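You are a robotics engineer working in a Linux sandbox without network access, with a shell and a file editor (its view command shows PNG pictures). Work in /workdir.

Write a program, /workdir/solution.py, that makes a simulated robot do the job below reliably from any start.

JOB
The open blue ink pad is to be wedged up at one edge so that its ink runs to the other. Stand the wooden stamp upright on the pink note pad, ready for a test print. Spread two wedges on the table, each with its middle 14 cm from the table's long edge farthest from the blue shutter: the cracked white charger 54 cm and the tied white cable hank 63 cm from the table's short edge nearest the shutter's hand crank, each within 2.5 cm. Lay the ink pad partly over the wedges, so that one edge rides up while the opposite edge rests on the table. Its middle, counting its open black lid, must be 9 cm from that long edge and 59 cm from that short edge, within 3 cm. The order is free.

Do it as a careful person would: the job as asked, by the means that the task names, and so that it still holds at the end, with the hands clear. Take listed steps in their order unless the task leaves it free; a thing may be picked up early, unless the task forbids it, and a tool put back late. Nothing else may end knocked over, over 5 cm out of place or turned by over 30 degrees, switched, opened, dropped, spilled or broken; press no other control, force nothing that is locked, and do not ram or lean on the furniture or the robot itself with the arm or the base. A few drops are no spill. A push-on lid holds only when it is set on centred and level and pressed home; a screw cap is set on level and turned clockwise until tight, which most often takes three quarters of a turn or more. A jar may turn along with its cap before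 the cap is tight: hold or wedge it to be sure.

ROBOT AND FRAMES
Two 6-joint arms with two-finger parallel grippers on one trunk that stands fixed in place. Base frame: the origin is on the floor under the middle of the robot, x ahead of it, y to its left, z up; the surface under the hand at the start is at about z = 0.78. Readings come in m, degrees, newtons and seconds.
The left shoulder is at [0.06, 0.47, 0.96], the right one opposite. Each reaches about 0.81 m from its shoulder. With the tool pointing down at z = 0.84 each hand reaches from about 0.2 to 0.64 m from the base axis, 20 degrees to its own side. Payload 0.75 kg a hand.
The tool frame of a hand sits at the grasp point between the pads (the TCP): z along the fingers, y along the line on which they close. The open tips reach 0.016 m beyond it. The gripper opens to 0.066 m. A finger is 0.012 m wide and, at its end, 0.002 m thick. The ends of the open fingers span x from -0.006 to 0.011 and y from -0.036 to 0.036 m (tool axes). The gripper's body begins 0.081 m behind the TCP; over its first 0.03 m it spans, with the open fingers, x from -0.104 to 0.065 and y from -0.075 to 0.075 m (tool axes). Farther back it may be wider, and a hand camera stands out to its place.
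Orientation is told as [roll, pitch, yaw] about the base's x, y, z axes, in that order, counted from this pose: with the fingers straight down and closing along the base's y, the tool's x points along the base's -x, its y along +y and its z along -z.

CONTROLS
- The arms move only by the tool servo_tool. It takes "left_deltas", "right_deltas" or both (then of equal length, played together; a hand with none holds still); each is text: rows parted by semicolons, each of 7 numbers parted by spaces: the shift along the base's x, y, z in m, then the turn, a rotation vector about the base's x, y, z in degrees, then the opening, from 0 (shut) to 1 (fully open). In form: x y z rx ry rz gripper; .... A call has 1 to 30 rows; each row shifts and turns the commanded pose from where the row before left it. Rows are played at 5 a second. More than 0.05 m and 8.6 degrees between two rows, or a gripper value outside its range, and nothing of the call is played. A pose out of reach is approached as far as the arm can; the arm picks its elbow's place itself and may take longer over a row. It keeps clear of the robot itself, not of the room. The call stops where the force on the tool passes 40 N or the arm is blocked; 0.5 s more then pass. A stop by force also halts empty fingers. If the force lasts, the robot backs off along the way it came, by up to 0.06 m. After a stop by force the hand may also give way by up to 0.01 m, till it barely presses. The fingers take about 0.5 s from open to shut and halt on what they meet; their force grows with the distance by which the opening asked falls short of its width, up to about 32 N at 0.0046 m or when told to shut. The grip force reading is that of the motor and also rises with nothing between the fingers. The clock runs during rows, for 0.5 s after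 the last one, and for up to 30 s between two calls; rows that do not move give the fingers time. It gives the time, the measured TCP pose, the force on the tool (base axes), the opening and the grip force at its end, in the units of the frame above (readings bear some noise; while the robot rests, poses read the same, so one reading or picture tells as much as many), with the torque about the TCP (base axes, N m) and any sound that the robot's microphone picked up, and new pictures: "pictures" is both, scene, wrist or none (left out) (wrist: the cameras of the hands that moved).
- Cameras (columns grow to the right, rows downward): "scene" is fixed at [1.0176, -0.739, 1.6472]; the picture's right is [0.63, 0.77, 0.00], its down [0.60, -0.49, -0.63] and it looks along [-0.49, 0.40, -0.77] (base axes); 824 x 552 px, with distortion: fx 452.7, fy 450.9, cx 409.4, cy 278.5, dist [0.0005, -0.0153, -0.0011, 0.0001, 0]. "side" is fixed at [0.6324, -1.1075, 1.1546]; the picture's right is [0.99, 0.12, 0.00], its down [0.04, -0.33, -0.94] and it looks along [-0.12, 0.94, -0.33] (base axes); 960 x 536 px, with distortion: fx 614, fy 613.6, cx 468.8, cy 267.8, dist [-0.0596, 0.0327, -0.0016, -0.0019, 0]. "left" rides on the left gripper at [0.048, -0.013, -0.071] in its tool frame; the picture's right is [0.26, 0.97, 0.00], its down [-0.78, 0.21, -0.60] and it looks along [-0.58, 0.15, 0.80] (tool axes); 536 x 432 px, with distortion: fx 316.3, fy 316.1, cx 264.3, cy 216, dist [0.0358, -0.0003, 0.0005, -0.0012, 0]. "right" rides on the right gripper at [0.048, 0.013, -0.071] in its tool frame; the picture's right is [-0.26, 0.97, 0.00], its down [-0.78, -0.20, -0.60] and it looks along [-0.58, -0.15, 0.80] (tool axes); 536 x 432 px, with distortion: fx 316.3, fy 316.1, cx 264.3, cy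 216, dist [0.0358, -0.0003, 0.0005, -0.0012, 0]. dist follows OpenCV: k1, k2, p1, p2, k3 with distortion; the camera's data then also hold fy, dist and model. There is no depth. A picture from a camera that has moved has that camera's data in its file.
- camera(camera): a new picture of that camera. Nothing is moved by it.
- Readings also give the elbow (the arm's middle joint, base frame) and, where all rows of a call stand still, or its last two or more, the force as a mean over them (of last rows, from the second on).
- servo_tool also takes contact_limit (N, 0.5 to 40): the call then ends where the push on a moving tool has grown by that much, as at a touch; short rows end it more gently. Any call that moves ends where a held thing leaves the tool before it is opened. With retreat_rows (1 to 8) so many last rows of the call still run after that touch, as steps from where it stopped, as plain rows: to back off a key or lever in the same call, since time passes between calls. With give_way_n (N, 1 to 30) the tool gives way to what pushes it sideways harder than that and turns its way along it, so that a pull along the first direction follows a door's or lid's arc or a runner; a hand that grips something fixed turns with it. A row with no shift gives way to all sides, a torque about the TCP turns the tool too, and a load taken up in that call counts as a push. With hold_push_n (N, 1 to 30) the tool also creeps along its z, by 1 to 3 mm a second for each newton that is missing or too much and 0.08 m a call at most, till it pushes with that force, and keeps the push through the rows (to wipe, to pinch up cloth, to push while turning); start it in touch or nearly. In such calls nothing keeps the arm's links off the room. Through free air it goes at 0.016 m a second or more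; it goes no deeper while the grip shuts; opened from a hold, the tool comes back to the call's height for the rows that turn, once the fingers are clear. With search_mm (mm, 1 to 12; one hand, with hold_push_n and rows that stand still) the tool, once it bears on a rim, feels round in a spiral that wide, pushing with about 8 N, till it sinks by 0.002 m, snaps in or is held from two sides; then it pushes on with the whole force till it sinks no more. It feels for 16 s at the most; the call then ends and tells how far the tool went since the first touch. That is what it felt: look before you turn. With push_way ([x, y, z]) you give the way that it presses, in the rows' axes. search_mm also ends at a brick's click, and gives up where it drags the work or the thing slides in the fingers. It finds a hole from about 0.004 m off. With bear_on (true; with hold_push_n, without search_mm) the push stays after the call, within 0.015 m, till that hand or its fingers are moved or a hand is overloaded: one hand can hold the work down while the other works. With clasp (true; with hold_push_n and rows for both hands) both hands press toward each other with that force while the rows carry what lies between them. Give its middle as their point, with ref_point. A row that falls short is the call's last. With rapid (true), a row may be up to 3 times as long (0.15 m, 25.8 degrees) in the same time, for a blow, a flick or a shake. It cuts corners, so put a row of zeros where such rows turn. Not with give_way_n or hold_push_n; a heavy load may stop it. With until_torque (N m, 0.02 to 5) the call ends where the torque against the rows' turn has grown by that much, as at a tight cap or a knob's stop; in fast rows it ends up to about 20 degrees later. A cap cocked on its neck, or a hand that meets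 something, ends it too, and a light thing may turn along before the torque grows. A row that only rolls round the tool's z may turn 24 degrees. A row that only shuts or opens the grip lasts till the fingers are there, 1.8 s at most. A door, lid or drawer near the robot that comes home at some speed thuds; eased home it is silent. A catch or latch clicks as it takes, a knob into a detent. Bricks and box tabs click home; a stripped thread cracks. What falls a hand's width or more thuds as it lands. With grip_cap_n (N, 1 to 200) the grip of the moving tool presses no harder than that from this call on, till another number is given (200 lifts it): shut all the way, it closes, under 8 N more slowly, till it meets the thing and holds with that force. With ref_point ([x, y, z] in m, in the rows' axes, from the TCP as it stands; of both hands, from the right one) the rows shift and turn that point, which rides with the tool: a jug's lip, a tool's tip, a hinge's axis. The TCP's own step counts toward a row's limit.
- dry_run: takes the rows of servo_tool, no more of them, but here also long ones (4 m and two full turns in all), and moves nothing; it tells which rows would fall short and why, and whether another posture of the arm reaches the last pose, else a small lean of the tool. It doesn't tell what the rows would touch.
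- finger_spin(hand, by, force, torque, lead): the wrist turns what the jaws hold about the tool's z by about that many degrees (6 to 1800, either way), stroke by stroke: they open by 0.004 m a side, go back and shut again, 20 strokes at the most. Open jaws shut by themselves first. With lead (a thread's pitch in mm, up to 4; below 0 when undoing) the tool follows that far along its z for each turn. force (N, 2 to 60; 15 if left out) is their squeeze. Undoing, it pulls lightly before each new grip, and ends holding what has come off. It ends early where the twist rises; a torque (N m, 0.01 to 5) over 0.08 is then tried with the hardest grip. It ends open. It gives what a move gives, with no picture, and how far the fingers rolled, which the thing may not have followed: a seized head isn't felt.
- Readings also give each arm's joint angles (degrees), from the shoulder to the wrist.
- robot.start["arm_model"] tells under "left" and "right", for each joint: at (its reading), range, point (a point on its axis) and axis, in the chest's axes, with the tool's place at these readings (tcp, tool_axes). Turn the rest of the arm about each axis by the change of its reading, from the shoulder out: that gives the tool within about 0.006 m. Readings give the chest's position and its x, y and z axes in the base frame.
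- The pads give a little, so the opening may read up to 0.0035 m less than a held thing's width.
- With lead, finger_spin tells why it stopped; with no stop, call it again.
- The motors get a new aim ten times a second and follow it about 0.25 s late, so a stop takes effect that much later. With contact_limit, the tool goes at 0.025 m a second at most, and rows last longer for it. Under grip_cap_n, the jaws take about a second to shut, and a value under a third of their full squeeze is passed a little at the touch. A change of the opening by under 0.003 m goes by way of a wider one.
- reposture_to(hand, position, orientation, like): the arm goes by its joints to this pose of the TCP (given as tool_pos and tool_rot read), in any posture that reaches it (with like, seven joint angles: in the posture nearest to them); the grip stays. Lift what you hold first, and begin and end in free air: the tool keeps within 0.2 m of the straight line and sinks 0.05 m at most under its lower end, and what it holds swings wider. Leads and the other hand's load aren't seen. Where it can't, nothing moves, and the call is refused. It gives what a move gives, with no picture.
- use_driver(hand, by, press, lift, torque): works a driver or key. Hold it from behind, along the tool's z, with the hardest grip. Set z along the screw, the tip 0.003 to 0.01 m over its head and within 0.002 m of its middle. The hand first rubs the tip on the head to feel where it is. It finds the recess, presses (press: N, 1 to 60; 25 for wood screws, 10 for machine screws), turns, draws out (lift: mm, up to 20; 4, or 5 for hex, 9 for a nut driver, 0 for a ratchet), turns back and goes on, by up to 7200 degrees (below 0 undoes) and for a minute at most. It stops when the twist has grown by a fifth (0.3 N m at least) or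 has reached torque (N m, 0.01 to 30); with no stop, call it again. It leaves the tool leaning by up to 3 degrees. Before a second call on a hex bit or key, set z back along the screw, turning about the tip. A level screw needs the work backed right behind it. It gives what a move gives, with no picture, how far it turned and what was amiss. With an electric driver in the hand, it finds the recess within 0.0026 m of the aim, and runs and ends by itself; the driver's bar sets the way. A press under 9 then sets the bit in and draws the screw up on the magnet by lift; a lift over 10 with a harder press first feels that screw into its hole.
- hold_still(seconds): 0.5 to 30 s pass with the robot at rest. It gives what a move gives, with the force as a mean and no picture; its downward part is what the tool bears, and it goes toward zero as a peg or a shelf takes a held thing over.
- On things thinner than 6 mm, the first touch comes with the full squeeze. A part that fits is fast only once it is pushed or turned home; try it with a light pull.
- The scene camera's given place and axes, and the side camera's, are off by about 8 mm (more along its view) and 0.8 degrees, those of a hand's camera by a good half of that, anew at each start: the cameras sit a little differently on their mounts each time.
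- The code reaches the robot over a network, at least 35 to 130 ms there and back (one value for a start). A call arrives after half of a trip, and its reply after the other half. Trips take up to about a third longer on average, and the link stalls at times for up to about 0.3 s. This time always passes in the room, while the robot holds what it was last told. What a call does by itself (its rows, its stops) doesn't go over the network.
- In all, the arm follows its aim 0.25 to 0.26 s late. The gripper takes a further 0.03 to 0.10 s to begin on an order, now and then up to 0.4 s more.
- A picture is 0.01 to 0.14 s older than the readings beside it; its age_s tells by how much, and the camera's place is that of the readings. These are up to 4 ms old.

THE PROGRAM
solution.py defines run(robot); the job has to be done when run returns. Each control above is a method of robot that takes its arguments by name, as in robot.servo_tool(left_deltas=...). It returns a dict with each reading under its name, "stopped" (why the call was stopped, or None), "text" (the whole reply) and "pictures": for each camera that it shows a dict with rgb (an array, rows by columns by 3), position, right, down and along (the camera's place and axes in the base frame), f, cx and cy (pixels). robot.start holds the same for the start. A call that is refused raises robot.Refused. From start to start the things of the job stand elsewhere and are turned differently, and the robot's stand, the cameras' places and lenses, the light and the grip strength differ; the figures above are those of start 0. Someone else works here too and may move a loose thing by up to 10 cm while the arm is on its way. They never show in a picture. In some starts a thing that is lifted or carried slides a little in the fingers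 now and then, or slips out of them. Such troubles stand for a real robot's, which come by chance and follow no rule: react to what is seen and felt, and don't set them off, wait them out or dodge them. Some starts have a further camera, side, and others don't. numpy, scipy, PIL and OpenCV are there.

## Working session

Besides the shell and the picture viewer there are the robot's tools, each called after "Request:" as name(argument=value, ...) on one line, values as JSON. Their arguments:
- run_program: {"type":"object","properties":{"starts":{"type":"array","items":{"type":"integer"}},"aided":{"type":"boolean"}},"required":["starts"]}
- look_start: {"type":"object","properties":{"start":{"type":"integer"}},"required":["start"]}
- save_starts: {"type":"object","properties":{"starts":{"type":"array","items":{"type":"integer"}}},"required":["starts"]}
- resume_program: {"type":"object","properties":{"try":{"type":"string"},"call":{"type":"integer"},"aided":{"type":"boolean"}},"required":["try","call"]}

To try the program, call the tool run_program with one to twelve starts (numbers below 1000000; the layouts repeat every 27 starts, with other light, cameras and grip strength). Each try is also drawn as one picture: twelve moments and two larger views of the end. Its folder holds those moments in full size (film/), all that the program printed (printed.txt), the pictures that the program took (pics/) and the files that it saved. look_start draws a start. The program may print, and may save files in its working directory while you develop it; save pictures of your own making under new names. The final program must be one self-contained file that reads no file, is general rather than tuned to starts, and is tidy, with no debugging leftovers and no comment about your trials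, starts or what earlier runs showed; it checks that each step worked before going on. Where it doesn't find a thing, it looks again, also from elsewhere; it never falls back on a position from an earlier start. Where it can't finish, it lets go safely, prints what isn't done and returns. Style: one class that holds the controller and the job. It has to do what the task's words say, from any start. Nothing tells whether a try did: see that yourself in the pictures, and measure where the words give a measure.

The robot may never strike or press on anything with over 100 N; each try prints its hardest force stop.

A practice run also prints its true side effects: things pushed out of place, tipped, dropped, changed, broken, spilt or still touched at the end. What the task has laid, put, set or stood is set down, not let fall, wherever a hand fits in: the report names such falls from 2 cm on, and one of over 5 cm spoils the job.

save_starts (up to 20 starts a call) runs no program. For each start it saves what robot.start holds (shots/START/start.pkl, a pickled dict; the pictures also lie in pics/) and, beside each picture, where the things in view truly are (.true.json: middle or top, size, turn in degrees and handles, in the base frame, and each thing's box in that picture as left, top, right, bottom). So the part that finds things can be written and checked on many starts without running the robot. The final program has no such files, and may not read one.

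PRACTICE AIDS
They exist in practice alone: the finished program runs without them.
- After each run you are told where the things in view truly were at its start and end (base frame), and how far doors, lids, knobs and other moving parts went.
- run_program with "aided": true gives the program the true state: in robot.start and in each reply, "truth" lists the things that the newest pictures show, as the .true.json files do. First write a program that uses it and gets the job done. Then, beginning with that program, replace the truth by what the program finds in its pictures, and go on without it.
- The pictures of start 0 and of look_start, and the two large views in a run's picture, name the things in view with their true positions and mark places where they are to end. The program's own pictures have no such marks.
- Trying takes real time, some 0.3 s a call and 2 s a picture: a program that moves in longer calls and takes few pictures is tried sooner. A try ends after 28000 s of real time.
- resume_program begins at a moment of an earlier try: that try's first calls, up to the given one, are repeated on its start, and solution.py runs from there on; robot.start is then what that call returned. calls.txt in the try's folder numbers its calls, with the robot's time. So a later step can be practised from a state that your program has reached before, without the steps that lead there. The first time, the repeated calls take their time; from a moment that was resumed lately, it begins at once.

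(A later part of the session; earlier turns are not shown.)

```bash
cd /workdir && cat src/e_job.py
```

```text
# ---------------------------------------------------------------- the controller and the job

class InkPadJob:
    """Spreads the wedges, stands the stamp on the notes and lays the ink pad over the wedges.

    Poses are true poses in the table's frame. The hands find theirs from the table's grain.
    """

    def __init__(self, robot):
        self.robot = robot
        self.centre = np.zeros(3)
        self.scene = self.map = None
        self.poses = {}
        self.arms = [self.make_arm(name) for name in ('left', 'right')]
        self.read(robot.start)

    # ------------------------------------------------------------ arms

    def make_arm(self, name):
        model, chest = self.robot.start['arm_model'][name], np.array(self.robot.start['chest position'])
        axes = np.array(model['axis'])[JOINTS]
        return SimpleNamespace(
            name=name, axes=axes / np.linalg.norm(axes, axis=1, keepdims=True), q0=np.radians(model['at'])[JOINTS],
            points=np.array(model['point'])[JOINTS] + chest, limits=np.radians(model['range'])[JOINTS],
            p0=np.array(model['tcp']) + chest, R0=Rotation.from_matrix(np.array(model['tool_axes']).T).as_matrix(),
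            lag=np.zeros(6), order=FULL_OPENING, mount=None, postures=[], errors=[], weights=None, load=None)

    def read(self, reply):
        for arm in self.arms:
            arm.p = np.array(reply[f'{arm.name}_tool_pos'])
            arm.R = Rotation.from_euler('xyz', reply[f'{arm.name}_tool_rot'], degrees=True).as_matrix() @ TOOL_DOWN
            arm.q = joint_angles(arm, arm.p, arm.R, np.radians(reply[f'{arm.name}_joint angles'])[JOINTS])
            arm.opening = reply[f'{arm.name}_opening']

    def error(self, arm, q):
        """The shift and the turn that take the read tool pose to the true one."""
        error = error_kernel(arm, [q], arm.postures) @ arm.weights if arm.postures else np.zeros(6)
        return error[:3] - self.centre, turn(error[3:])

    def learn_error(self, arm, p, R):
        arm.postures.append(arm.q)
        arm.errors.append(np.r_[p + self.centre - arm.p, turn_between(arm.R, R)])
        noise = np.diag(np.tile(np.repeat([0.001, 0.004], 3), len(arm.errors)) ** 2)
        arm.weights = np.linalg.solve(error_kernel(arm, arm.postures, arm.postures) + noise, np.concatenate(arm.errors))

    def hand(self, arm, q=None):
        """The true pose of the hand, now or in a posture."""
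        p, R = (arm.p, arm.R) if q is None else tool_pose(arm, q)[:2]
        shift, twist = self.error(arm, arm.q if q is None else q)
        return p + shift, twist @ R

    def posture(self, arm, p, R):
        """Joint angles for a true pose; one that is too far away is drawn toward the shoulder."""
        wrist = p + self.centre - HAND_LENGTH * R[:, 2] - arm.points[1]
        heading = -np.arctan2(wrist[1], wrist[0])
        q = np.array([heading, 0.3, 1.4, 0.0, 1.2, heading + np.arctan2(-R[0, 1], R[1, 1])])
        for _ in range(2):
            shift, twist = self.error(arm, q)
            at, axes = p - shift, twist.T @ R
            wrist = at - HAND_LENGTH * axes[:, 2] - arm.points[1]
            excess = max(0.0, 1 - np.sqrt(REACH ** 2 - wrist[2] ** 2) / np.linalg.norm(wrist[:2]))
            q = joint_angles(arm, at - excess * wrist * (1, 1, 0), axes, q)
        return (q + np.pi) % (2 * np.pi) - np.pi

    def play(self, arm, rows, **options):
        for first in range(0, len(rows), 30):
            text = ';'.join(' '.join(f'{value:.5f}' for value in (*row, arm.order / FULL_OPENING))
                            for row in rows[first:first + 30])
            reply = self.robot.servo_tool(**{f'{arm.name}_deltas': text}, **options)
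            self.read(reply)
            if reply['stopped']:
                arm.lag = np.zeros(6)
                raise RuntimeError(f'the {arm.name} arm stopped: {reply["stopped"]}')
        return reply

    def move(self, arm, *poses, step=0.025):
        """Go through the poses in straight lines, with each joint led by as much as its friction holds it back."""
        q, aim, rows = arm.q, tool_pose(arm, arm.q + arm.lag), []
        for pose in poses:
            q_from, q_to = q, self.posture(arm, *pose)
            p_from, p_to = tool_pose(arm, q_from)[0], tool_pose(arm, q_to)[0]
            count = int(max(np.linalg.norm(p_to - p_from), 0.22 * abs(q_to - q_from).max()) / step) + 1
            for share in np.arange(1, count + 1) / count:
                between = q_from + share * (q_to - q_from)
                ahead = joint_angles(arm, p_from + share * (p_to - p_from), tool_pose(arm, between)[1], between)
                arm.lag = np.clip(arm.lag + 15 * (ahead - q), -FRICTION_LAG, FRICTION_LAG)
                q, before, aim = ahead, aim, tool_pose(arm, ahead + arm.lag)
                row = np.r_[aim[0] - before[0], np.degrees(turn_between(before[1], aim[1]))]
                parts = int(max(np.linalg.norm(row[:3]) / 0.045, np.linalg.norm(row[3:]) / 8)) + 1
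                rows += [row / parts] * parts
        self.play(arm, rows + [np.zeros(6)])

    def settle(self, arm, p, R):
        """Correct what is left of a move's error, in free air."""
        for _ in range(2):
            at, axes = self.hand(arm)
            if np.linalg.norm((at - p) * (1, 1, 0.5)) > 0.002 or np.linalg.norm(turn_between(axes, R)) > 0.02:
                self.move(arm, (p, R))

    def grip(self, arm, opening):
        if opening != arm.order:
            arm.order = opening
            self.play(arm, [np.zeros(6)] * 3)

    def obstacles(self, *ignored):
        stand = np.array([-TABLE[0] / 2 - 0.22, 0, TABLE_Z]), np.eye(3), np.array([0.2, 1.0, 0.07])
        return [stand] + [solid for name, pose in self.poses.items() if name not in (*ignored, 'sheet')
                          for solid in solids(name, pose)]

    def route_gap(self, arm, postures, obstacles):
        """The least room around the hand and its load on the way through the postures."""
        least = 1.0
        for q_from, q_to in zip(postures, postures[1:]):
            p_from, p_to = self.hand(arm, q_from)[0], self.hand(arm, q_to)[0]
            twist = self.error(arm, (q_from + q_to) / 2)[1]
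            count = int(max(np.linalg.norm(p_to - p_from), 0.1 * abs(q_to - q_from).max()) / 0.015) + 2
            for share in np.linspace(0, 1, count):
                p, R = p_from + share * (p_to - p_from), twist @ tool_pose(arm, q_from + share * (q_to - q_from))[1]
                least = min(least, hand_gap(p, R, max(arm.order, arm.opening), obstacles))
                if arm.load:
                    points = arm.load.points @ R.T + p
                    least = min(least, gap(points, obstacles), points[:, 2].min() - TABLE_Z)
        return least

    def route(self, arm, p, R):
        """Waypoints of the lowest clear way from the hand's pose to another."""
        at, axes = self.hand(arm)
        obstacles = self.obstacles(arm.load.name) if arm.load else self.obstacles()
        margin = 0.012 if arm.load else 0.02
        aside = np.cross(UP, p - at) / (np.linalg.norm((p - at)[:2]) + 0.02)
        options = []
        for rise in (0.0, 0.008, 0.016, 0.028, 0.045, 0.07, 0.1, 0.14):
            a, b = (np.r_[end[:2], max(at[2], p[2]) + rise] for end in (at, p))
            q_a, q_b = self.posture(arm, a, axes), self.posture(arm, b, R)
            for detour in (0.0, 0.05, -0.05, 0.1, -0.1) if arm.load else (0.0,):
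                via = [((a + b) / 2 + detour * aside, self.hand(arm, (q_a + q_b) / 2)[1])] if detour else []
                room = self.route_gap(arm, [q_a, *(self.posture(arm, *pose) for pose in via), q_b], obstacles)
                options.append((room, [(a, axes), *via, (b, R), (p, R)]))
                if room >= margin:
                    return options[-1][1]
        return max(options, key=lambda option: option[0])[1]

    def travel(self, arm, p, R):
        self.move(arm, *self.route(arm, p, R))

    def park(self, arm):
        p = arm.points[1] * (1, 0.7, 1) + (0.17, 0, 0.06) - self.centre
        if np.linalg.norm(self.hand(arm)[0] - p) > 0.03:
            self.travel(arm, p, yawed(np.arctan2(-0.3 * arm.points[1][1], 0.3)) @ TOOL_DOWN)
        self.grip(arm, FULL_OPENING)

    # ------------------------------------------------------------ seeing

    def scene_view(self):
        view = make_view(self.robot.camera(camera='scene')['pictures']['scene'])
        return moved(view, self.scene.R, self.scene.C) if self.scene else view

    def map_table(self):
        for _ in range(4):
            found = find_table(self.scene_view())
            if found:
                self.scene, self.centre = found
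                self.map = top_view(self.scene, GROUND)
                return
        raise RuntimeError('the table was not found')

    def hand_view(self, arm, measure=True):
        """A picture from the hand, at its true pose and with the fingers blanked."""
        view = make_view(self.play(arm, [np.zeros(6)], pictures='wrist')['pictures'][arm.name])
        mount = moved(view, arm.R.T @ view.R, (view.C - arm.p) @ arm.R)
        if not arm.mount and arm.order == FULL_OPENING:
            arm.mount = find_mount(mount, arm.opening)
            if arm.mount:
                arm.postures, arm.errors = [], []
        mount = arm.mount or mount
        p, R = self.hand(arm)
        view = moved(view, R @ mount.R, p + R @ mount.C)
        found = measure and locate(view, self.map, p, (0.02, 0.006) if arm.postures else (0.05, 0.012))
        if found:
            R = found.R @ mount.R.T
            self.learn_error(arm, found.C - R @ mount.C, R)
            p, R = self.hand(arm)
            view = moved(view, R @ mount.R, p + R @ mount.C)
        return blanked(view, [points @ R.T + p for points in fingers(arm.opening)])

    def view_from_above(self, arm, place):
        """Go where the hand's camera has a good view of the place, and take it."""
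        for other in self.arms:
            if other is not arm:
                self.park(other)
        away = place[:2] + self.centre[:2] - arm.points[1][:2]
        axes = yawed(np.arctan2(away[1], away[0]))
        self.grip(arm, FULL_OPENING)
        for back, height in ((0.045, 0.135), (0.07, 0.17), (0.02, 0.2)):
            known = len(arm.postures)
            self.travel(arm, np.r_[place[:2], place[2] + height] - back * axes[:, 0], axes @ TOOL_DOWN)
            view = self.hand_view(arm)
            if arm.mount and len(arm.postures) != known:
                break
        return view

    def rests(self, name):
        """The ways in which a thing may rest, as (z, roll, pitch)."""
        if name == 'pad':
            return [(TABLE_Z + BOX_HEIGHT, 0, 0), (TABLE_Z, 0, 0), (TABLE_Z + 0.055 * np.sin(PAD_TILT), 0, -PAD_TILT)]
        if name == 'stamp':
            return [(TABLE_Z, 0, 0), (TABLE_Z + 0.016, np.pi / 2, 0)]
        return [(TABLE_Z, 0, 0)]

    def on_notes(self, pose, within=0.038):
        notes = self.poses.get('notes')
        return notes is not None and abs((pose[:3] - notes[:3]) @ axes_of(notes))[:2].max() < within

    def spot(self, view, name, hiders, near=None, rests=None):
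        """The likeness and the pose of a thing in a view, sought near a pose or all over the table."""
        view = blanked(view, [body for other in hiders if other in self.poses and other not in (name, 'notes')
                              and (name, other) != ('pad', 'box') for body in bodies(other, self.poses[other])])
        low, high = (-TABLE / 2, TABLE / 2) if near is None else (near[:2] - 0.14, near[:2] + 0.14)
        results = [search(view, name, low, high, rest) for rest in rests or self.rests(name)]
        fit, pose = max(results, key=lambda result: result[0])
        if fit > 0 and name == 'pad' and near is not None:
            fit, pose = refine(view, name, pose, (0.004, 0.004, 0.008, 0.05, 0.08, 0.03), rounds=22)
            pose = trace_felt(view, pose)
            for rest in self.rests(name)[:2] if pose is not None else ():
                if (abs(pose[2:5] - rest) < (0.006, 0.07, 0.07)).all():
                    return refine(view, name, np.r_[pose[:2], rest, pose[5]], (0.002, 0.002, 0, 0, 0, 0.02))
            fit = -1.0 if pose is None else fit
        if fit > 0 and name == 'stamp' and pose[3] < 0.5 and self.on_notes(pose):
            fit, pose = refine(view, name, pose + (0, 0, 0.01, 0, 0, 0), (0.006, 0.006, 0, 0, 0, 0.1))
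        return fit, pose

    def inspect(self, view, name):
        """Update a thing's pose from a hand's view; tells whether it was there."""
        fit, pose = self.spot(view, name, self.poses, near=self.poses[name])
        if fit > 0.4:
            self.poses[name] = pose
            if name == 'pad' and pose[2] > TABLE_Z + 0.75 * BOX_HEIGHT:
                self.poses['box'] = np.r_[pose[:2], TABLE_Z, 0, 0, pose[5]]
        return fit > 0.4

    def survey(self):
        """Bring all poses up to date: with the scene camera, and with the hands' for what it doesn't show."""
        for arm in self.arms:
            self.park(arm)
        view, hiders, missing = self.scene_view(), ['box'], []
        for name in ('stack', 'pad', 'sheet', 'notes', 'stamp', 'charger', 'hank'):
            known = self.poses.get(name)
            if known is None or name not in ('stack', 'sheet'):
                rests = None
                if name == 'pad':
                    rests = self.rests(name)[:1] if known is None else [known[2:5]]
                fit, pose = self.spot(view, name, hiders, rests=rests)
                if fit > 0.4 and (known is None or self.shift(name, known, pose) > 0.012):
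                    self.poses[name] = pose
                    if name == 'pad' and 'box' not in self.poses:
                        self.poses['box'] = np.r_[pose[:2], TABLE_Z, 0, 0, pose[5]]
                elif fit <= 0.4 and name not in ('stack', 'sheet'):
                    missing.append(name)
            hiders.append(name)
        for name in missing:
            self.seek(name)

    def shift(self, name, a, b):
        """How far the place where a thing is gripped lies apart in two of its poses."""
        point = getattr(MODELS[name], 'grip', (0, 0, 0))
        return np.linalg.norm(a[:3] + axes_of(a) @ point - b[:3] - axes_of(b) @ point)

    def nearest_arm(self, place):
        return min(self.arms, key=lambda arm: np.linalg.norm(place[:2] + self.centre[:2] - arm.points[1][:2]))

    def seek(self, name):
        """Look for a thing with the hands' cameras: where it was, and then all over the near side of the table."""
        if name in self.poses:
            pose = self.poses[name]
            if self.inspect(self.view_from_above(self.nearest_arm(pose), pose), name):
                return
            del self.poses[name]
        for y, x in ((y, x) for y in (-0.4, -0.2, 0.0, 0.2, 0.4) for x in (-0.28, -0.1)):
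            place = np.array([x, y, TABLE_Z + 0.1])
            fit, pose = self.spot(self.view_from_above(self.nearest_arm(place), place), name, self.poses)
            if fit > 0.5:
                self.poses[name] = pose
                return

    # ------------------------------------------------------------ where things belong

    def crest(self, name, pose):
        """The x and the height of the edge on which a wedge bears the pad."""
        points = MODELS[name].crest @ axes_of(pose).T
        return pose[0] + points[:, 0].min(), points[0, 2]

    def is_done(self, name):
        pose = self.poses.get(name)
        if pose is None:
            return False
        if name == 'stamp':
            return pose[3] < 0.5 and self.on_notes(pose, within=0.014)
        middle = pose[:3] + axes_of(pose) @ (0, 0, 0.008)
        placed = np.linalg.norm(middle[:2] - TARGETS[name]) < (0.024 if name == 'pad' else 0.019)
        if name == 'pad':
            lowest = bodies(name, pose)[0][:, 2].min()
            return placed and 0.17 < np.arccos(axes_of(pose)[2, 2]) < 0.45 and lowest < TABLE_Z + 0.007
        return placed and (self.is_done('pad') or self.crest(name, pose)[0] < TARGETS['pad'][0] + 0.045)

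    def goals(self, name):
        """Poses that finish a thing, each with a cost."""
        foot = TARGETS['pad'][0] - 0.047
        if name == 'stamp':
            notes = self.poses['notes']
            return [(0.3 * np.sin(2 * angle) ** 2, notes + (0, 0, 0.01, 0, 0, angle)) for angle in np.arange(16) * np.pi / 8]
        if name == 'pad':
            crests = [self.crest(wedge, self.poses[wedge]) for wedge in ('charger', 'hank')]
            (x_high, high), (x_low, low) = crests
            foot = np.clip(x_low - low * (x_high - x_low) / (high - low), foot - 0.012, foot + 0.006)
            tilt = max(np.arctan2(height, x - foot) for x, height in crests)
            middle = foot + 0.055 * np.cos(tilt), TARGETS['pad'][1], TABLE_Z + 0.055 * np.sin(tilt)
            return [(0.0, np.r_[middle, 0, -tilt, 0]), (1.0, np.r_[middle, 0, tilt, np.pi])]
        other, slope, goals = 'hank' if name == 'charger' else 'charger', np.tan(PAD_TILT), []
        if self.is_done(other):
            x, height = self.crest(other, self.poses[other])
            slope = height / (x - foot)
        for square in np.arange(0, 2 * np.pi, np.pi / 2 if name == 'charger' else np.pi):
            for skew in (0.0, 0.2, -0.2, 0.4, -0.4):
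                pose = np.r_[TARGETS[name], TABLE_Z, 0, 0, square + skew]
                x, height = self.crest(name, pose)
                wanted = foot + height / slope - x
                pose[0] += np.clip(wanted, -0.011, 0.011)
                goals.append((4 * skew ** 2 + (wanted / 0.025) ** 2, pose))
        return goals

    def rest_stops(self, name):
        """Poses in which a thing can wait where both hands reach it."""
        zone = [(np.r_[TARGETS['pad'] + (0.02, 0), TABLE_Z], np.eye(3), np.array([0.1, 0.1, 0.1]))]
        stops = []
        for place in grid((-0.31, -0.35), (-0.08, 0.4), 0.05, TABLE_Z).reshape(-1, 3):
            far = [np.linalg.norm(place[:2] + self.centre[:2] - arm.points[1][:2]) for arm in self.arms]
            for yaw in (0.0,) if name == 'pad' else np.arange(8) * np.pi / 4:
                pose = np.r_[place, 0, 0, yaw]
                points = np.concatenate(bodies(name, pose))
                if np.linalg.norm(place[:2] - self.poses[name][:2]) > 0.04 and gap(points, self.obstacles(name)) > 0.025:
                    if name in ('charger', 'hank') or gap(points, zone) > 0:
                        stops.append((10 * (np.linalg.norm(place[:2] - TARGETS['pad']) if name == 'pad' else max(far)), pose))
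        return sorted(stops, key=lambda stop: stop[0])[:80]

    # ------------------------------------------------------------ planning a grasp

    def grasps(self, name):
        """Costs, places and axes of the hand around a thing, and the skews by which shutting it turns the thing."""
        model, pose = MODELS[name], self.poses[name]
        axes = axes_of(pose)
        point = pose[:3] + axes @ model.grip
        if name == 'pad':
            return [(0.0, point - R @ TIP, R, 0.0) for R in (axes @ TOOL_DOWN, axes @ yawed(np.pi) @ TOOL_DOWN)]
        headings, rolls = np.array([0, np.pi]), (0, 0.13, -0.13, 0.26, -0.26)
        if name == 'stamp':
            headings, rolls = np.arange(12) * np.pi / 6 if pose[3] < 0.5 else headings + np.pi / 2, (0,)
        tips, grasps = np.concatenate(fingers(model.opening)) - TIP, []
        for heading, pitch, roll, skew in product(pose[5] + headings, np.linspace(-0.8, 0.8, 15), rolls, model.skews):
            R = yawed(heading + skew) @ turn((roll, 0, 0)) @ turn((0, pitch, 0)) @ TOOL_DOWN
            depth = min(0.022, (point[2] + (tips @ R[2]).min() - TABLE_Z - 0.003) / -R[2, 2])
            cost = (pitch / 0.8) ** 2 + (roll / 0.26) ** 2 + (0.5 + 2 * abs(skew) / max(model.skews) if skew else 0)
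            if depth > 0:
                grasps.append((cost, point + depth * R[:, 2] - R @ TIP, R, skew))
        return grasps

    def twisted(self, name, pose, angle):
        """A thing's pose after a turn about the upright through its grip."""
        point = pose[:3] + axes_of(pose) @ MODELS[name].grip
        return np.r_[point + yawed(angle) @ (pose[:3] - point), pose[3:5], pose[5] + angle]

    def stretch_cost(self, arm, p, R):
        shift, twist = self.error(arm, arm.postures[-1] if arm.postures else arm.q)
        stretch = np.linalg.norm(p - shift - HAND_LENGTH * R[..., 2] @ twist - arm.points[1], axis=-1)
        return np.where(stretch < REACH, 0.8 * ((stretch - 0.56).clip(0) / 0.035) ** 2, np.inf)

    def pose_cost(self, arm, name, p, R, obstacles):
        """The cost of a hand's pose for its lack of room and for its posture."""
        room = min(hand_gap(p - back * R[:, 2], R, MODELS[name].opening, obstacles) for back in (0, 0.025, 0.05))
        if room < 0.004:
            return np.inf
        q = self.posture(arm, p, R)
        at, axes = self.hand(arm, q)
        if np.linalg.norm(at - p) > 0.003 or np.linalg.norm(turn_between(axes, R)) > 0.02 or q[4] < 0.15 \
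                or (q < arm.limits[:, 0] + 0.12).any() or (q > arm.limits[:, 1] - 0.12).any():
            return np.inf
        return (max(0, 0.02 - room) / 0.014) ** 2 + 0.5 * (q[5] / np.pi) ** 2 + 0.2 * q[3] ** 2 + 4 * max(0, 0.5 - q[4]) ** 2

    def plan(self, name, goals, arms):
        """The cheapest way to take a thing to one of the goals, or None."""
        start, obstacles = self.poses[name], self.obstacles(name)
        beside = self.obstacles(name, *{'pad': ('charger', 'hank'), 'stamp': ('notes',)}.get(name, ()))
        goals = [(cost, goal) for cost, goal in goals if gap(np.concatenate(bodies(name, goal)), beside) > 0.005]
        if not goals:
            return None
        costs, places, turns, skews = map(np.array, zip(*self.grasps(name)))
        held, ends = np.array([self.twisted(name, start, skew) for skew in skews]), np.array([goal for _, goal in goals])
        changes = axes_of(ends)[:, None] @ axes_of(held).transpose(0, 2, 1)
        ends, end_turns = (changes @ (places - held[:, :3])[..., None])[..., 0] + ends[:, None, :3], changes @ turns
        lean = 0.0 if name == 'pad' else 0.5 * (np.arccos(-end_turns[..., 2, 2].clip(-1, 1)) / 0.8) ** 2
        best = None
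        for arm in arms:
            totals = costs + self.stretch_cost(arm, places, turns) + self.stretch_cost(arm, ends, end_turns) + lean
            totals += np.array([[cost] for cost, _ in goals])
            picks, tried = {}, 0
            for i, j in zip(*np.unravel_index(np.argsort(totals, axis=None), totals.shape)):
                if totals[i, j] >= (best.cost if best else np.inf) or tried > 200:
                    break
                if j not in picks:
                    picks[j] = self.pose_cost(arm, name, places[j], turns[j], obstacles)
                cost = totals[i, j] + picks[j]
                if cost < (best.cost if best else np.inf):
                    cost, tried = cost + self.pose_cost(arm, name, ends[i, j], end_turns[i, j], obstacles), tried + 1
                if cost < (best.cost if best else np.inf):
                    best = SimpleNamespace(cost=cost, name=name, arm=arm, pick=(places[j], turns[j], skews[j]),
                                           goal=goals[i][1])
        return best

    # ------------------------------------------------------------ moving a thing

    def transfer(self, plan, goals):
        """Look at the goal and at the thing, take the thing there and look at the result."""
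        arm, name = plan.arm, plan.name
        view = self.view_from_above(arm, plan.goal)
        for support in {'stamp': ('notes',), 'pad': ('charger', 'hank')}.get(name, ()):
            if np.linalg.norm(self.poses[support][:2] - plan.goal[:2]) < 0.1:
                self.inspect(view, support)
        if not self.inspect(self.view_from_above(arm, self.poses[name] + 0.03 * (name == 'stamp') * np.eye(6)[2]), name):
            raise RuntimeError(f'the {name} is not where it was')
        plan = self.plan(name, goals(name), [arm])
        if not plan:
            raise RuntimeError(f'the {arm.name} hand cannot move the {name} from where it is')
        self.pick(arm, name, *plan.pick)
        self.put(arm, name, plan.goal)
        self.inspect(self.view_from_above(arm, plan.goal + 0.03 * (name == 'stamp') * np.eye(6)[2]), name)

    def pick(self, arm, name, p, R, skew):
        model, planned = MODELS[name], self.poses[name]
        self.travel(arm, p - 0.065 * R[:, 2] + 0.015 * R[:, 0], R)
        if not self.inspect(self.hand_view(arm), name) or self.shift(name, planned, self.poses[name]) > 0.015:
            raise RuntimeError(f'the {name} has moved')
        half_turns = np.round((planned[5] - self.poses[name][5]) / np.pi)
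        pose = self.poses[name] = self.twisted(name, self.poses[name], np.pi * half_turns)
        p = p + pose[:3] - planned[:3] + (axes_of(pose) - axes_of(planned)) @ model.grip
        if name != 'stamp':
            R = yawed(pose[5] - planned[5]) @ R
            if abs(pose[5] - planned[5]) > 0.25:
                raise RuntimeError(f'the {name} has turned')
        self.grip(arm, model.opening)
        near = p - (0.015 if name == 'pad' else 0.035) * R[:, 2]
        self.move(arm, (near, R), step=0.012)
        self.settle(arm, near, R)
        self.move(arm, (p + 0.004 * (name == 'pad') * R[:, 2], R), step=0.005)
        self.grip(arm, 0.0)
        if not 0.4 * model.width < arm.opening < model.width + 0.012:
            raise RuntimeError(f'the fingers missed the {name}')
        (p, R), pose = self.hand(arm), self.twisted(name, pose, skew)
        pose[:2] += R[:2, 1] * (R[:, 1] @ (p - pose[:3] - axes_of(pose) @ model.grip))
        points = np.concatenate(bodies(name, pose))
        arm.load = SimpleNamespace(name=name, points=(points - p) @ R, p=(pose[:3] - p) @ R, R=R.T @ axes_of(pose))
        self.move(arm, (p + 0.018 * UP, R), step=0.006)
        self.check_hold(arm)

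    def check_hold(self, arm):
        if arm.opening < 0.4 * MODELS[arm.load.name].width:
            raise RuntimeError(f'the {arm.load.name} has left the fingers')

    def holding(self, arm, pose, lift=0.0):
        """The hand's pose when its load is at a pose."""
        R = axes_of(pose) @ arm.load.R.T
        return pose[:3] + lift * UP - R @ arm.load.p, R

    def put(self, arm, name, goal):
        self.travel(arm, *self.holding(arm, goal * (1, 1, 1, 0, 0, 1), 0.035 if name == 'pad' else 0.018))
        self.hand_view(arm)
        self.check_hold(arm)
        self.move(arm, self.holding(arm, goal, 0.012), step=0.008)
        self.settle(arm, *self.holding(arm, goal, 0.012))
        self.move(arm, self.holding(arm, goal, -0.003), step=0.004)
        self.poses[name] = goal.copy()
        self.let_go(arm, 0.012 if name == 'pad' else MODELS[name].opening)

    def let_go(self, arm, opening):
        arm.load = None
        self.grip(arm, opening)
        p, R = self.hand(arm)
        self.move(arm, (p - 0.05 * R[:, 2], R), step=0.01)

    def recover(self):
        """After a mishap: set down what is still held, and get the fingers clear."""
        for arm in self.arms:
            p, R = self.hand(arm)
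            if arm.load and arm.opening > 0.4 * MODELS[arm.load.name].width:
                points = arm.load.points @ R.T + p
                obstacles, drop = self.obstacles(arm.load.name), 0.0
                while gap(points - drop * UP, obstacles) > 0.001 and points[:, 2].min() - drop > TABLE_Z:
                    drop += 0.001
                self.move(arm, (p - drop * UP, R), step=0.005)
            if arm.order < FULL_OPENING or p[2] < TABLE_Z + 0.1:
                self.let_go(arm, min(FULL_OPENING, arm.opening + 0.015))

    # ------------------------------------------------------------ the job

    def undone(self):
        return [name for name in ('charger', 'hank', 'stamp', 'pad') if not self.is_done(name)]

    def step(self):
        """Move one thing on: to its goal or, where none can go there, to a rest stop. Tells whether one could move."""
        undone = self.undone()
        wedged = 'charger' not in undone and 'hank' not in undone
        ready = [name for name in undone if name in self.poses and (wedged or name != 'pad')
                 and (name != 'stamp' or 'notes' in self.poses)]
        plans = [plan for plan in (self.plan(name, self.goals(name), self.arms) for name in ready) if plan]
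        plans = [plan for plan in plans if plan.name != 'pad'] or plans
        if plans:
            self.transfer(next((plan for plan in plans if plan.cost < 3.5), plans[0]), self.goals)
            return True
        in_the_way = ['pad'] if 'pad' in self.poses and not wedged \
            and np.linalg.norm(self.poses['pad'][:2] - TARGETS['pad']) < 0.12 else []
        for name in in_the_way + ready:
            plan = self.plan(name, self.rest_stops(name), self.arms)
            if plan:
                self.transfer(plan, self.rest_stops)
                return True
        return False

    def run(self):
        for _ in range(16):
            try:
                self.recover()
                if not self.scene:
                    for arm in self.arms:
                        self.park(arm)
                    self.map_table()
                self.survey()
                if not self.undone() or not self.step():
                    break
            except (RuntimeError, self.robot.Refused) as mishap:
                print(f'Looking again, because {mishap}.')
        else:
            self.recover()
        for arm in self.arms:
            self.park(arm)
        print(f'Not done: {", ".join(self.undone())}.' if self.undone() else 'The job is done.')


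def run(robot):
    InkPadJob(robot).run()
```

```bash
cd /workdir && cat dev/log.py && cat exp/p2.py && cat exp/p3.py && cat recs.py && cat t17.py && cat t19.py
```

```text
# ======== DEV
import pickle, time as _time
_NAMES = {'pad': ('ink pad', 0), 'notes': ('sticky notes', 0), 'stamp': ('rubber stamp', 0),
          'charger': ('cracked wall charger', -90), 'hank': ('tied cable hank', 90)}


class Spy:
    def __init__(self, robot):
        self._r, self.start, self.Refused = robot, robot.start, robot.Refused
        self.truth, self.n, self.last, self.t = {}, 0, robot.start, 0.0
        self.note(robot.start)

    def note(self, reply):
        self.last = reply
        self.t = reply.get('time_s', self.t)
        for t in reply.get('truth') or []:
            self.truth[t['name']] = t

    def __getattr__(self, name):
        def call(**kw):
            reply = getattr(self._r, name)(**kw)
            self.n += 1
            self.note(reply)
            if reply.get('stopped'):
                print(f'  [{self.n}] STOP', reply['stopped'])
            for line in reply.get('text', '').split('\n'):
                if 'sound' in line or 'thud' in line:
                    print(f'  [{self.n}]', line[:150])
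            return reply
        return call


_locate = locate
_LIKE = [0]
VERBOSE = False


def locate(view, *a):
    r = _locate(view, *a)
    _LIKE[0] = view.memo.get('likeness', 0) * (1 if r else -1)
    return r


class Dev(InkPadJob):
    records = []

    def say(self, *a):
        print(f'[{self.robot.n} {self.robot.t:.0f}s]', *a)

    def fmt(self, name, pose):
        if pose is None:
            return 'None'
        mid = pose[:3] + axes_of(pose) @ (0, 0, {'pad': .008, 'notes': .005, 'stamp': .039, 'charger': .013, 'hank': .008}.get(name, 0))
        s = '%.0f %.0f %.0f r%.0f p%.0f y%.0f' % (*(1000 * (mid - TABLE_Z * UP)), *np.degrees(pose[3:5]), (np.degrees(pose[5]) + 180) % 360 - 180)
        t = self.robot.truth.get(_NAMES.get(name, ('', 0))[0])
        if t and 'packing table' in self.robot.truth:
            c = np.array(t['centre']) - np.r_[self.robot.truth['packing table']['top'][:2], 0]
            s += ' | err %.0f %.0f %.0f y%.0f tilt%s' % (*(1000 * (mid - c)), (np.degrees(pose[5]) - t['yaw'] - _NAMES[name][1] + 180) % 360 - 180, t['tilt'])
        return s

    def spot(self, view, name, hiders, near=None, rests=None):
        fit, pose = super().spot(view, name, hiders, near, rests)
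        hand = view.rgb.shape[1] < 700
        if hand or fit < 0.45:
            self.say('  spot', 'hand' if hand else 'scene', name, '%.2f' % fit, self.fmt(name, pose), 'loc %.2f' % _LIKE[0] if hand else '')
        return fit, pose

    def hand_view(self, arm, *a, **k):
        _LIKE[0] = 0
        view = super().hand_view(arm, *a, **k)
        self.records.append(dict(n=self.robot.n, arm=arm.name, R=view.R, C=view.C, rgb=view.rgb.astype(np.uint8), f=view.f, c=view.c, dist=view.dist,
                                 hand=self.hand(arm), opening=arm.opening, poses={k: v.copy() for k, v in self.poses.items()}, truth=dict(self.robot.truth),
                                 like=_LIKE[0], q=arm.q, read=(arm.p, arm.R), load=arm.load and vars(arm.load)))
        return view

    def survey(self):
        first = not self.poses
        super().survey()
        self.say('survey', '; '.join(f'{n} {self.fmt(n, self.poses.get(n))}' for n in _NAMES if first or n in self.undone()), 'undone', self.undone())

    def move(self, arm, *poses, **k):
        super().move(arm, *poses, **k)
        p, R = self.hand(arm)
        e, a = 1000 * (p - poses[-1][0]), np.degrees(turn_between(poses[-1][1], R))
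        if VERBOSE or np.linalg.norm(e) > 14 or np.linalg.norm(a) > 4:
            self.say('    move', arm.name, np.round(1000 * poses[-1][0]), 'err', np.round(e), np.round(a, 1), 'q', np.round(np.degrees(arm.q)),
                     'want', np.round(np.degrees(self.posture(arm, *poses[-1]))), 'F', self.robot.last.get(arm.name + '_ft_force'), 'o %.4f' % arm.opening)

    def pick(self, arm, name, p, R, skew):
        self.say('pick', name, arm.name, 'skew %.0f' % np.degrees(skew), 'lean %.0f roll %.0f' % (np.degrees(np.arccos(-R[2, 2])), np.degrees(np.arcsin(R[2, 1]))), np.round(np.degrees(self.posture(arm, p, R))))
        super().pick(arm, name, p, R, skew)
        self.say('  held %.4f' % arm.opening)

    def put(self, arm, name, goal):
        self.say('put', name, self.fmt(name, goal).split('|')[0])
        super().put(arm, name, goal)

    def let_go(self, arm, opening):
        self.say('  let go from %.4f' % arm.opening, 'F', self.robot.last.get(arm.name + '_ft_force'))
        super().let_go(arm, opening)


def run(robot):
    job = Dev(Spy(robot))
    t = _time.process_time()
    try:
        job.run()
    finally:
        print('cpu %.0f s, robot %.0f s, calls %d' % (_time.process_time() - t, job.robot.t, job.robot.n))
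        pickle.dump(dict(records=job.records, centre=job.centre, scene=job.scene and (job.scene.R, job.scene.C), map=job.map), open('records.pkl', 'wb'))


class Exp(Dev):
    def true_pad(self):
        t = self.robot.truth['ink pad']
        c = np.array(t['centre']) - np.r_[self.robot.truth['packing table']['top'][:2], 0]
        return np.r_[c - 0.008 * UP, 0, 0, np.radians(t['yaw'])], t['tilt']

    def rel(self, arm, tag, picture=True):
        if picture:
            self.hand_view(arm, measure=False)
        p, R = self.hand(arm)
        c, tilt = self.true_pad()
        tip = p + R @ TIP
        self.say(f'   {tag:8s} pad', np.round(1000 * (c[:3] - TABLE_Z * UP)), 'tilt', tilt, 'yaw %.0f' % np.degrees(c[5]),
                 'tip', np.round(1000 * (tip - c[:3]), 1), 'o %.4f' % arm.opening, 'Fz', self.robot.last['left_ft_force'][2], 'rot', np.round(np.degrees(turn_between(TOOL_DOWN, R))))

    def run(self):
        for arm in self.arms:
            self.park(arm)
        self.map_table()
        self.survey()
        arm = self.arms[0]
        home = self.poses['pad'].copy()
        for skew, relief in ((0.25, 0), (0.0, 1), (-0.4, 0), (0.25, 1), (0, 0)):
            self.say('TRIAL', skew, relief)
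            self.view_from_above(arm, home)
            self.poses['pad'] = self.true_pad()[0]
            if self.true_pad()[1] > 2:
                break
            _, p, R, _ = self.grasps('pad')[0]
            tip = p + R @ TIP
            R = yawed(skew) @ R
            p = tip - R @ TIP
            self.travel(arm, p - 0.065 * R[:, 2] + 0.015 * R[:, 0], R)
            self.hand_view(arm)
            self.grip(arm, 0.024)
            near = p - 0.012 * R[:, 2]
            self.move(arm, (near, R), step=0.012)
            self.settle(arm, near, R)
            self.move(arm, (p + 0.003 * R[:, 2], R), step=0.004)
            self.rel(arm, 'down', False)
            if relief:
                p0, R0 = self.hand(arm)
                arm.lag = np.zeros(6)
                self.play(arm, [np.r_[0, 0, 0.006, 0, 0, 0], np.zeros(6)])
                self.rel(arm, 'relief', False)
            self.grip(arm, 0.0)
            self.rel(arm, 'shut')
            p0, R0 = self.hand(arm)
            R0 = TOOL_DOWN
            p0 = np.r_[home[:2] + (0, -0.002), (p0 + R0 @ TIP)[2]] - R0 @ TIP
            self.move(arm, (p0 + 0.012 * UP, R0), step=0.006)
            self.rel(arm, 'lifted')
            if arm.opening < 0.001:
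                self.let_go(arm, 0.02)
                continue
            try:
                for k in range(2):
                    self.move(arm, (p0 + (0, -0.025, 0.012), R0), (p0 + (0, 0.025, 0.012), R0), (p0 + (0, 0, 0.012), R0))
                self.rel(arm, 'carried')
            except RuntimeError:
                self.rel(arm, 'LOST')
                self.let_go(arm, 0.02)
                continue
            self.move(arm, (p0 - 0.002 * UP, R0), step=0.004)
            self.rel(arm, 'set')
            self.grip(arm, 0.008)
            self.move(arm, (p0 + 0.012 * UP, R0), step=0.004)
            self.rel(arm, 'raised')
            if self.true_pad()[0][2] > 0.844:
                self.say('   HANGS')
                self.move(arm, (p0, R0), step=0.004)
                f = p0 + R0 @ (TIP + (0, -0.004, 0))
                for w in (0.02, 0.035, 0.05):
                    arm.order = w
                    self.move(arm, (f - R0 @ (TIP + (0, -w / 2, 0)), R0), step=0.004)
                self.rel(arm, 'spread')
                R1 = turn((-0.19, 0, 0)) @ R0
                p1 = f - R1 @ (TIP + (0, -0.025, 0))
                self.move(arm, (p1, R1), step=0.008)
                self.rel(arm, 'rolled')
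                l = p1 + R1 @ (TIP + (0, 0.025, 0)) - 0.003 * UP
                R2 = turn((-0.42, 0, 0)) @ R0
                p2 = l - R2 @ (TIP + (0, 0.025, 0))
                self.move(arm, (p2, R2), step=0.008)
                self.rel(arm, 'levered')
                self.move(arm, (p2 + 0.018 * UP, R2), step=0.006)
                self.rel(arm, 'raised2')
            self.let_go(arm, arm.order)


Dev = Exp


class Exp(Dev):
    def true(self, name):
        t = self.robot.truth[_NAMES[name][0]]
        c = np.array(t['centre']) - np.r_[self.robot.truth['packing table']['top'][:2], 0]
        return c, t['yaw'], t['tilt']

    def rel(self, arm, name):
        self.hand_view(arm, measure=False)
        p, R = self.hand(arm)
        c, yaw, tilt = self.true(name)
        return np.r_[1000 * (c - p), yaw - np.degrees(np.arctan2(-R[0, 1], R[1, 1])), tilt, arm.opening * 1000]

    def run(self):
        for arm in self.arms:
            self.park(arm)
        self.map_table()
        self.survey()
        for name in ('charger', 'stamp'):
            home = self.poses[name].copy()
            for trial in range(6):
                plan = self.plan(name, [(0, home)], self.arms)
                arm = plan.arm
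                self.view_from_above(arm, home)
                c, yaw, tilt = self.true(name)
                if tilt > 5:
                    print('TOPPLED')
                    break
                self.poses[name] = np.r_[c[:2], TABLE_Z, 0, 0, np.radians(yaw + _NAMES[name][1])]
                plan = self.plan(name, [(0, home)], [arm])
                self.inspect = lambda *a: True
                try:
                    InkPadJob.pick(self, arm, name, *plan.pick)
                    a = self.rel(arm, name)
                    p0, R0 = self.hand(arm)
                    out = []
                    for k in range(2):
                        self.move(arm, (p0 + (-0.04, 0, 0.004), R0), (p0 + (0.0, 0, 0.004), R0), (p0 + (-0.04, 0, 0.004), R0), (p0, R0))
                        out.append(np.round(self.rel(arm, name) - a).astype(int))
                    print(name, trial, *out)
                    self.move(arm, self.holding(arm, home, -0.002), step=0.004)
                except RuntimeError as e:
                    print(name, trial, 'LOST', str(e)[22:45])
                InkPadJob.let_go(self, arm, FULL_OPENING)


Dev = Exp
import pickle,sys,glob,numpy as np,cv2
import sol as S
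def loadrec(run):
    d=glob.glob(f'runs/{int(run):03d}_*')[0] if str(run).isdigit() else run
    return pickle.load(open(d+'/records.pkl','rb'))
def mk(r,blank=True):
    v=S.SimpleNamespace(R=r['R'],C=r['C'],rgb=r['rgb'].astype(np.float32),f=r['f'],c=r['c'],dist=r['dist'],memo={})
    p,R=r['hand']
    return S.blanked(v,[q@R.T+p for q in S.fingers(r['opening'])]) if blank else v
def tile(ims,cols,out='v/m.png'):
    while len(ims)%cols: ims.append(np.zeros_like(ims[0]))
    cv2.imwrite(out,np.vstack([np.hstack(ims[i:i+cols]) for i in range(0,len(ims),cols)]))
def show(r,label=''):
    im=np.ascontiguousarray((255*(r['rgb'][...,::-1]/255.)**.7).astype(np.uint8))
    cv2.putText(im,f"{r['n']} {r['arm']} o{r['opening']:.4f} L{r['like']:.2f} {label}",(5,20),0,.6,(0,255,255),1)
    return im
if __name__=='__main__':
    D=loadrec(sys.argv[1]); a,b=int(sys.argv[2]),int(sys.argv[3])
    ims=[show(r) for r in D['records'] if a<=r['n']<=b]
    tile(ims,min(len(ims),int(sys.argv[4]) if len(sys.argv)>4 else 3))
import numpy as np, pickle, time, sys
import sol as S
from geo import load
class Rb: pass
NAMES={'pad':('ink pad',0),'notes':('sticky notes',0),'stamp':('rubber stamp',0),'charger':('cracked wall charger',-90),'hank':('tied cable hank',90)}
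def setup(s):
    d,T=load(s); r=Rb(); r.start=d
    j=S.InkPadJob(r); j.centre=np.r_[T['packing table']['top'][:2],0]
    for k,(n,dy) in NAMES.items():
        t=T[n]; j.poses[k]=np.r_[np.r_[t['centre'][:2],t['foot_top_z'][0]]-j.centre,0,0,np.radians(t['yaw']+dy)]
    j.poses['box']=np.r_[j.poses['pad'][:2],.78,0,0,0]
    j.poses['stack']=np.array([.093,-.321,.78,0,0,.05])
    return j
if __name__=='__main__':
  for s in (range(int(sys.argv[1]),int(sys.argv[2])) if len(sys.argv)==3 else map(int,sys.argv[1].split(','))):
    j=setup(s); t=time.time(); log=[]
    def transfer(plan,goals):
        p,R,sk=plan.pick; a=plan.arm; st=j.twisted(plan.name,j.poses[plan.name],sk)
        ch=S.axes_of(plan.goal)@S.axes_of(st).T
        p2,R2=ch@(p-st[:3])+plan.goal[:3],ch@R
        q=np.degrees(j.posture(a,p,R)); q2=np.degrees(j.posture(a,p2,R2))
        log.append(f"{plan.name[:3]}{'*' if goals!=j.goals else ''} {a.name[0]} c{plan.cost:.1f} lean{np.degrees(np.arccos(-R[2,2])):.0f} roll{np.degrees(np.arcsin(R[2,1])):.0f} sk{np.degrees(sk):.0f} J3 {q[2]:.0f}/{q2[2]:.0f} J6 {q[5]:.0f}/{q2[5]:.0f} yaw{np.degrees(plan.goal[5]):.0f}")
        j.poses[plan.name]=plan.goal
    j.transfer=transfer
    for k in range(8):
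        if not j.undone() or not j.step(): break
    print(s,' | '.join(log),j.undone(),round(time.time()-t,1),flush=True)
import pickle,numpy as np, sol as S, cv2
np.set_printoptions(precision=4,suppress=True,linewidth=150)
D=pickle.load(open('runs/009_start7/records.pkl','rb'))
def mk(r):
    v=S.SimpleNamespace(R=r['R'],C=r['C'],rgb=r['rgb'].astype(np.float32),f=r['f'],c=r['c'],dist=r['dist'],memo={})
    p,R=r['hand']
    return S.blanked(v,[q@R.T+p for q in S.fingers(r['opening'])])
r=D['records'][-1]; v=mk(r)
rng=np.random.default_rng(0)
for k in range(5):
    print(S.trace_felt(v,r['poses']['pad']+rng.normal(size=6)*(.002,.002,.004,.04,.04,.02)))
```

View /workdir/start0/pics/000_scene.png

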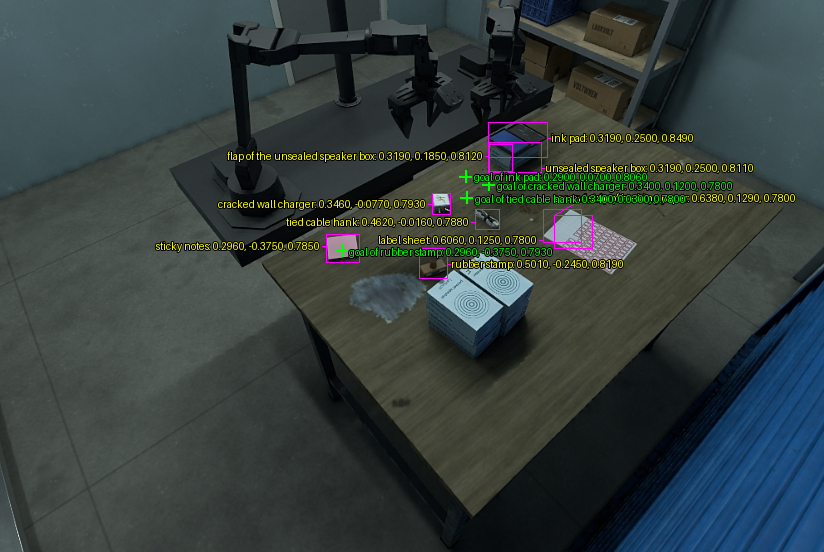

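```bash
cd /workdir && ls runs runs/010 runs/013 runs/010/* | head -120; ls shots | head -50
```

```text
runs:
003_start8
004_start7
005_start7
006_start7
007_start7
008_start7
009_start7
010_start7
011_start4
011_start7
012_start1
012_start2
012_start4
012_start7
013_start1
013_start7
0
1
10
11
12
13
14
15
16
17
18
19
2
20
21
22
23
24
25
26
27
28
29
3
30
31
32
33
34
35
36
37
38
39
4
5
6
7
8
9ls: cannot access 'runs/010': No such file or directory
ls: cannot access 'runs/013': No such file or directory
ls: cannot access 'runs/010/*': No such file or directory
```

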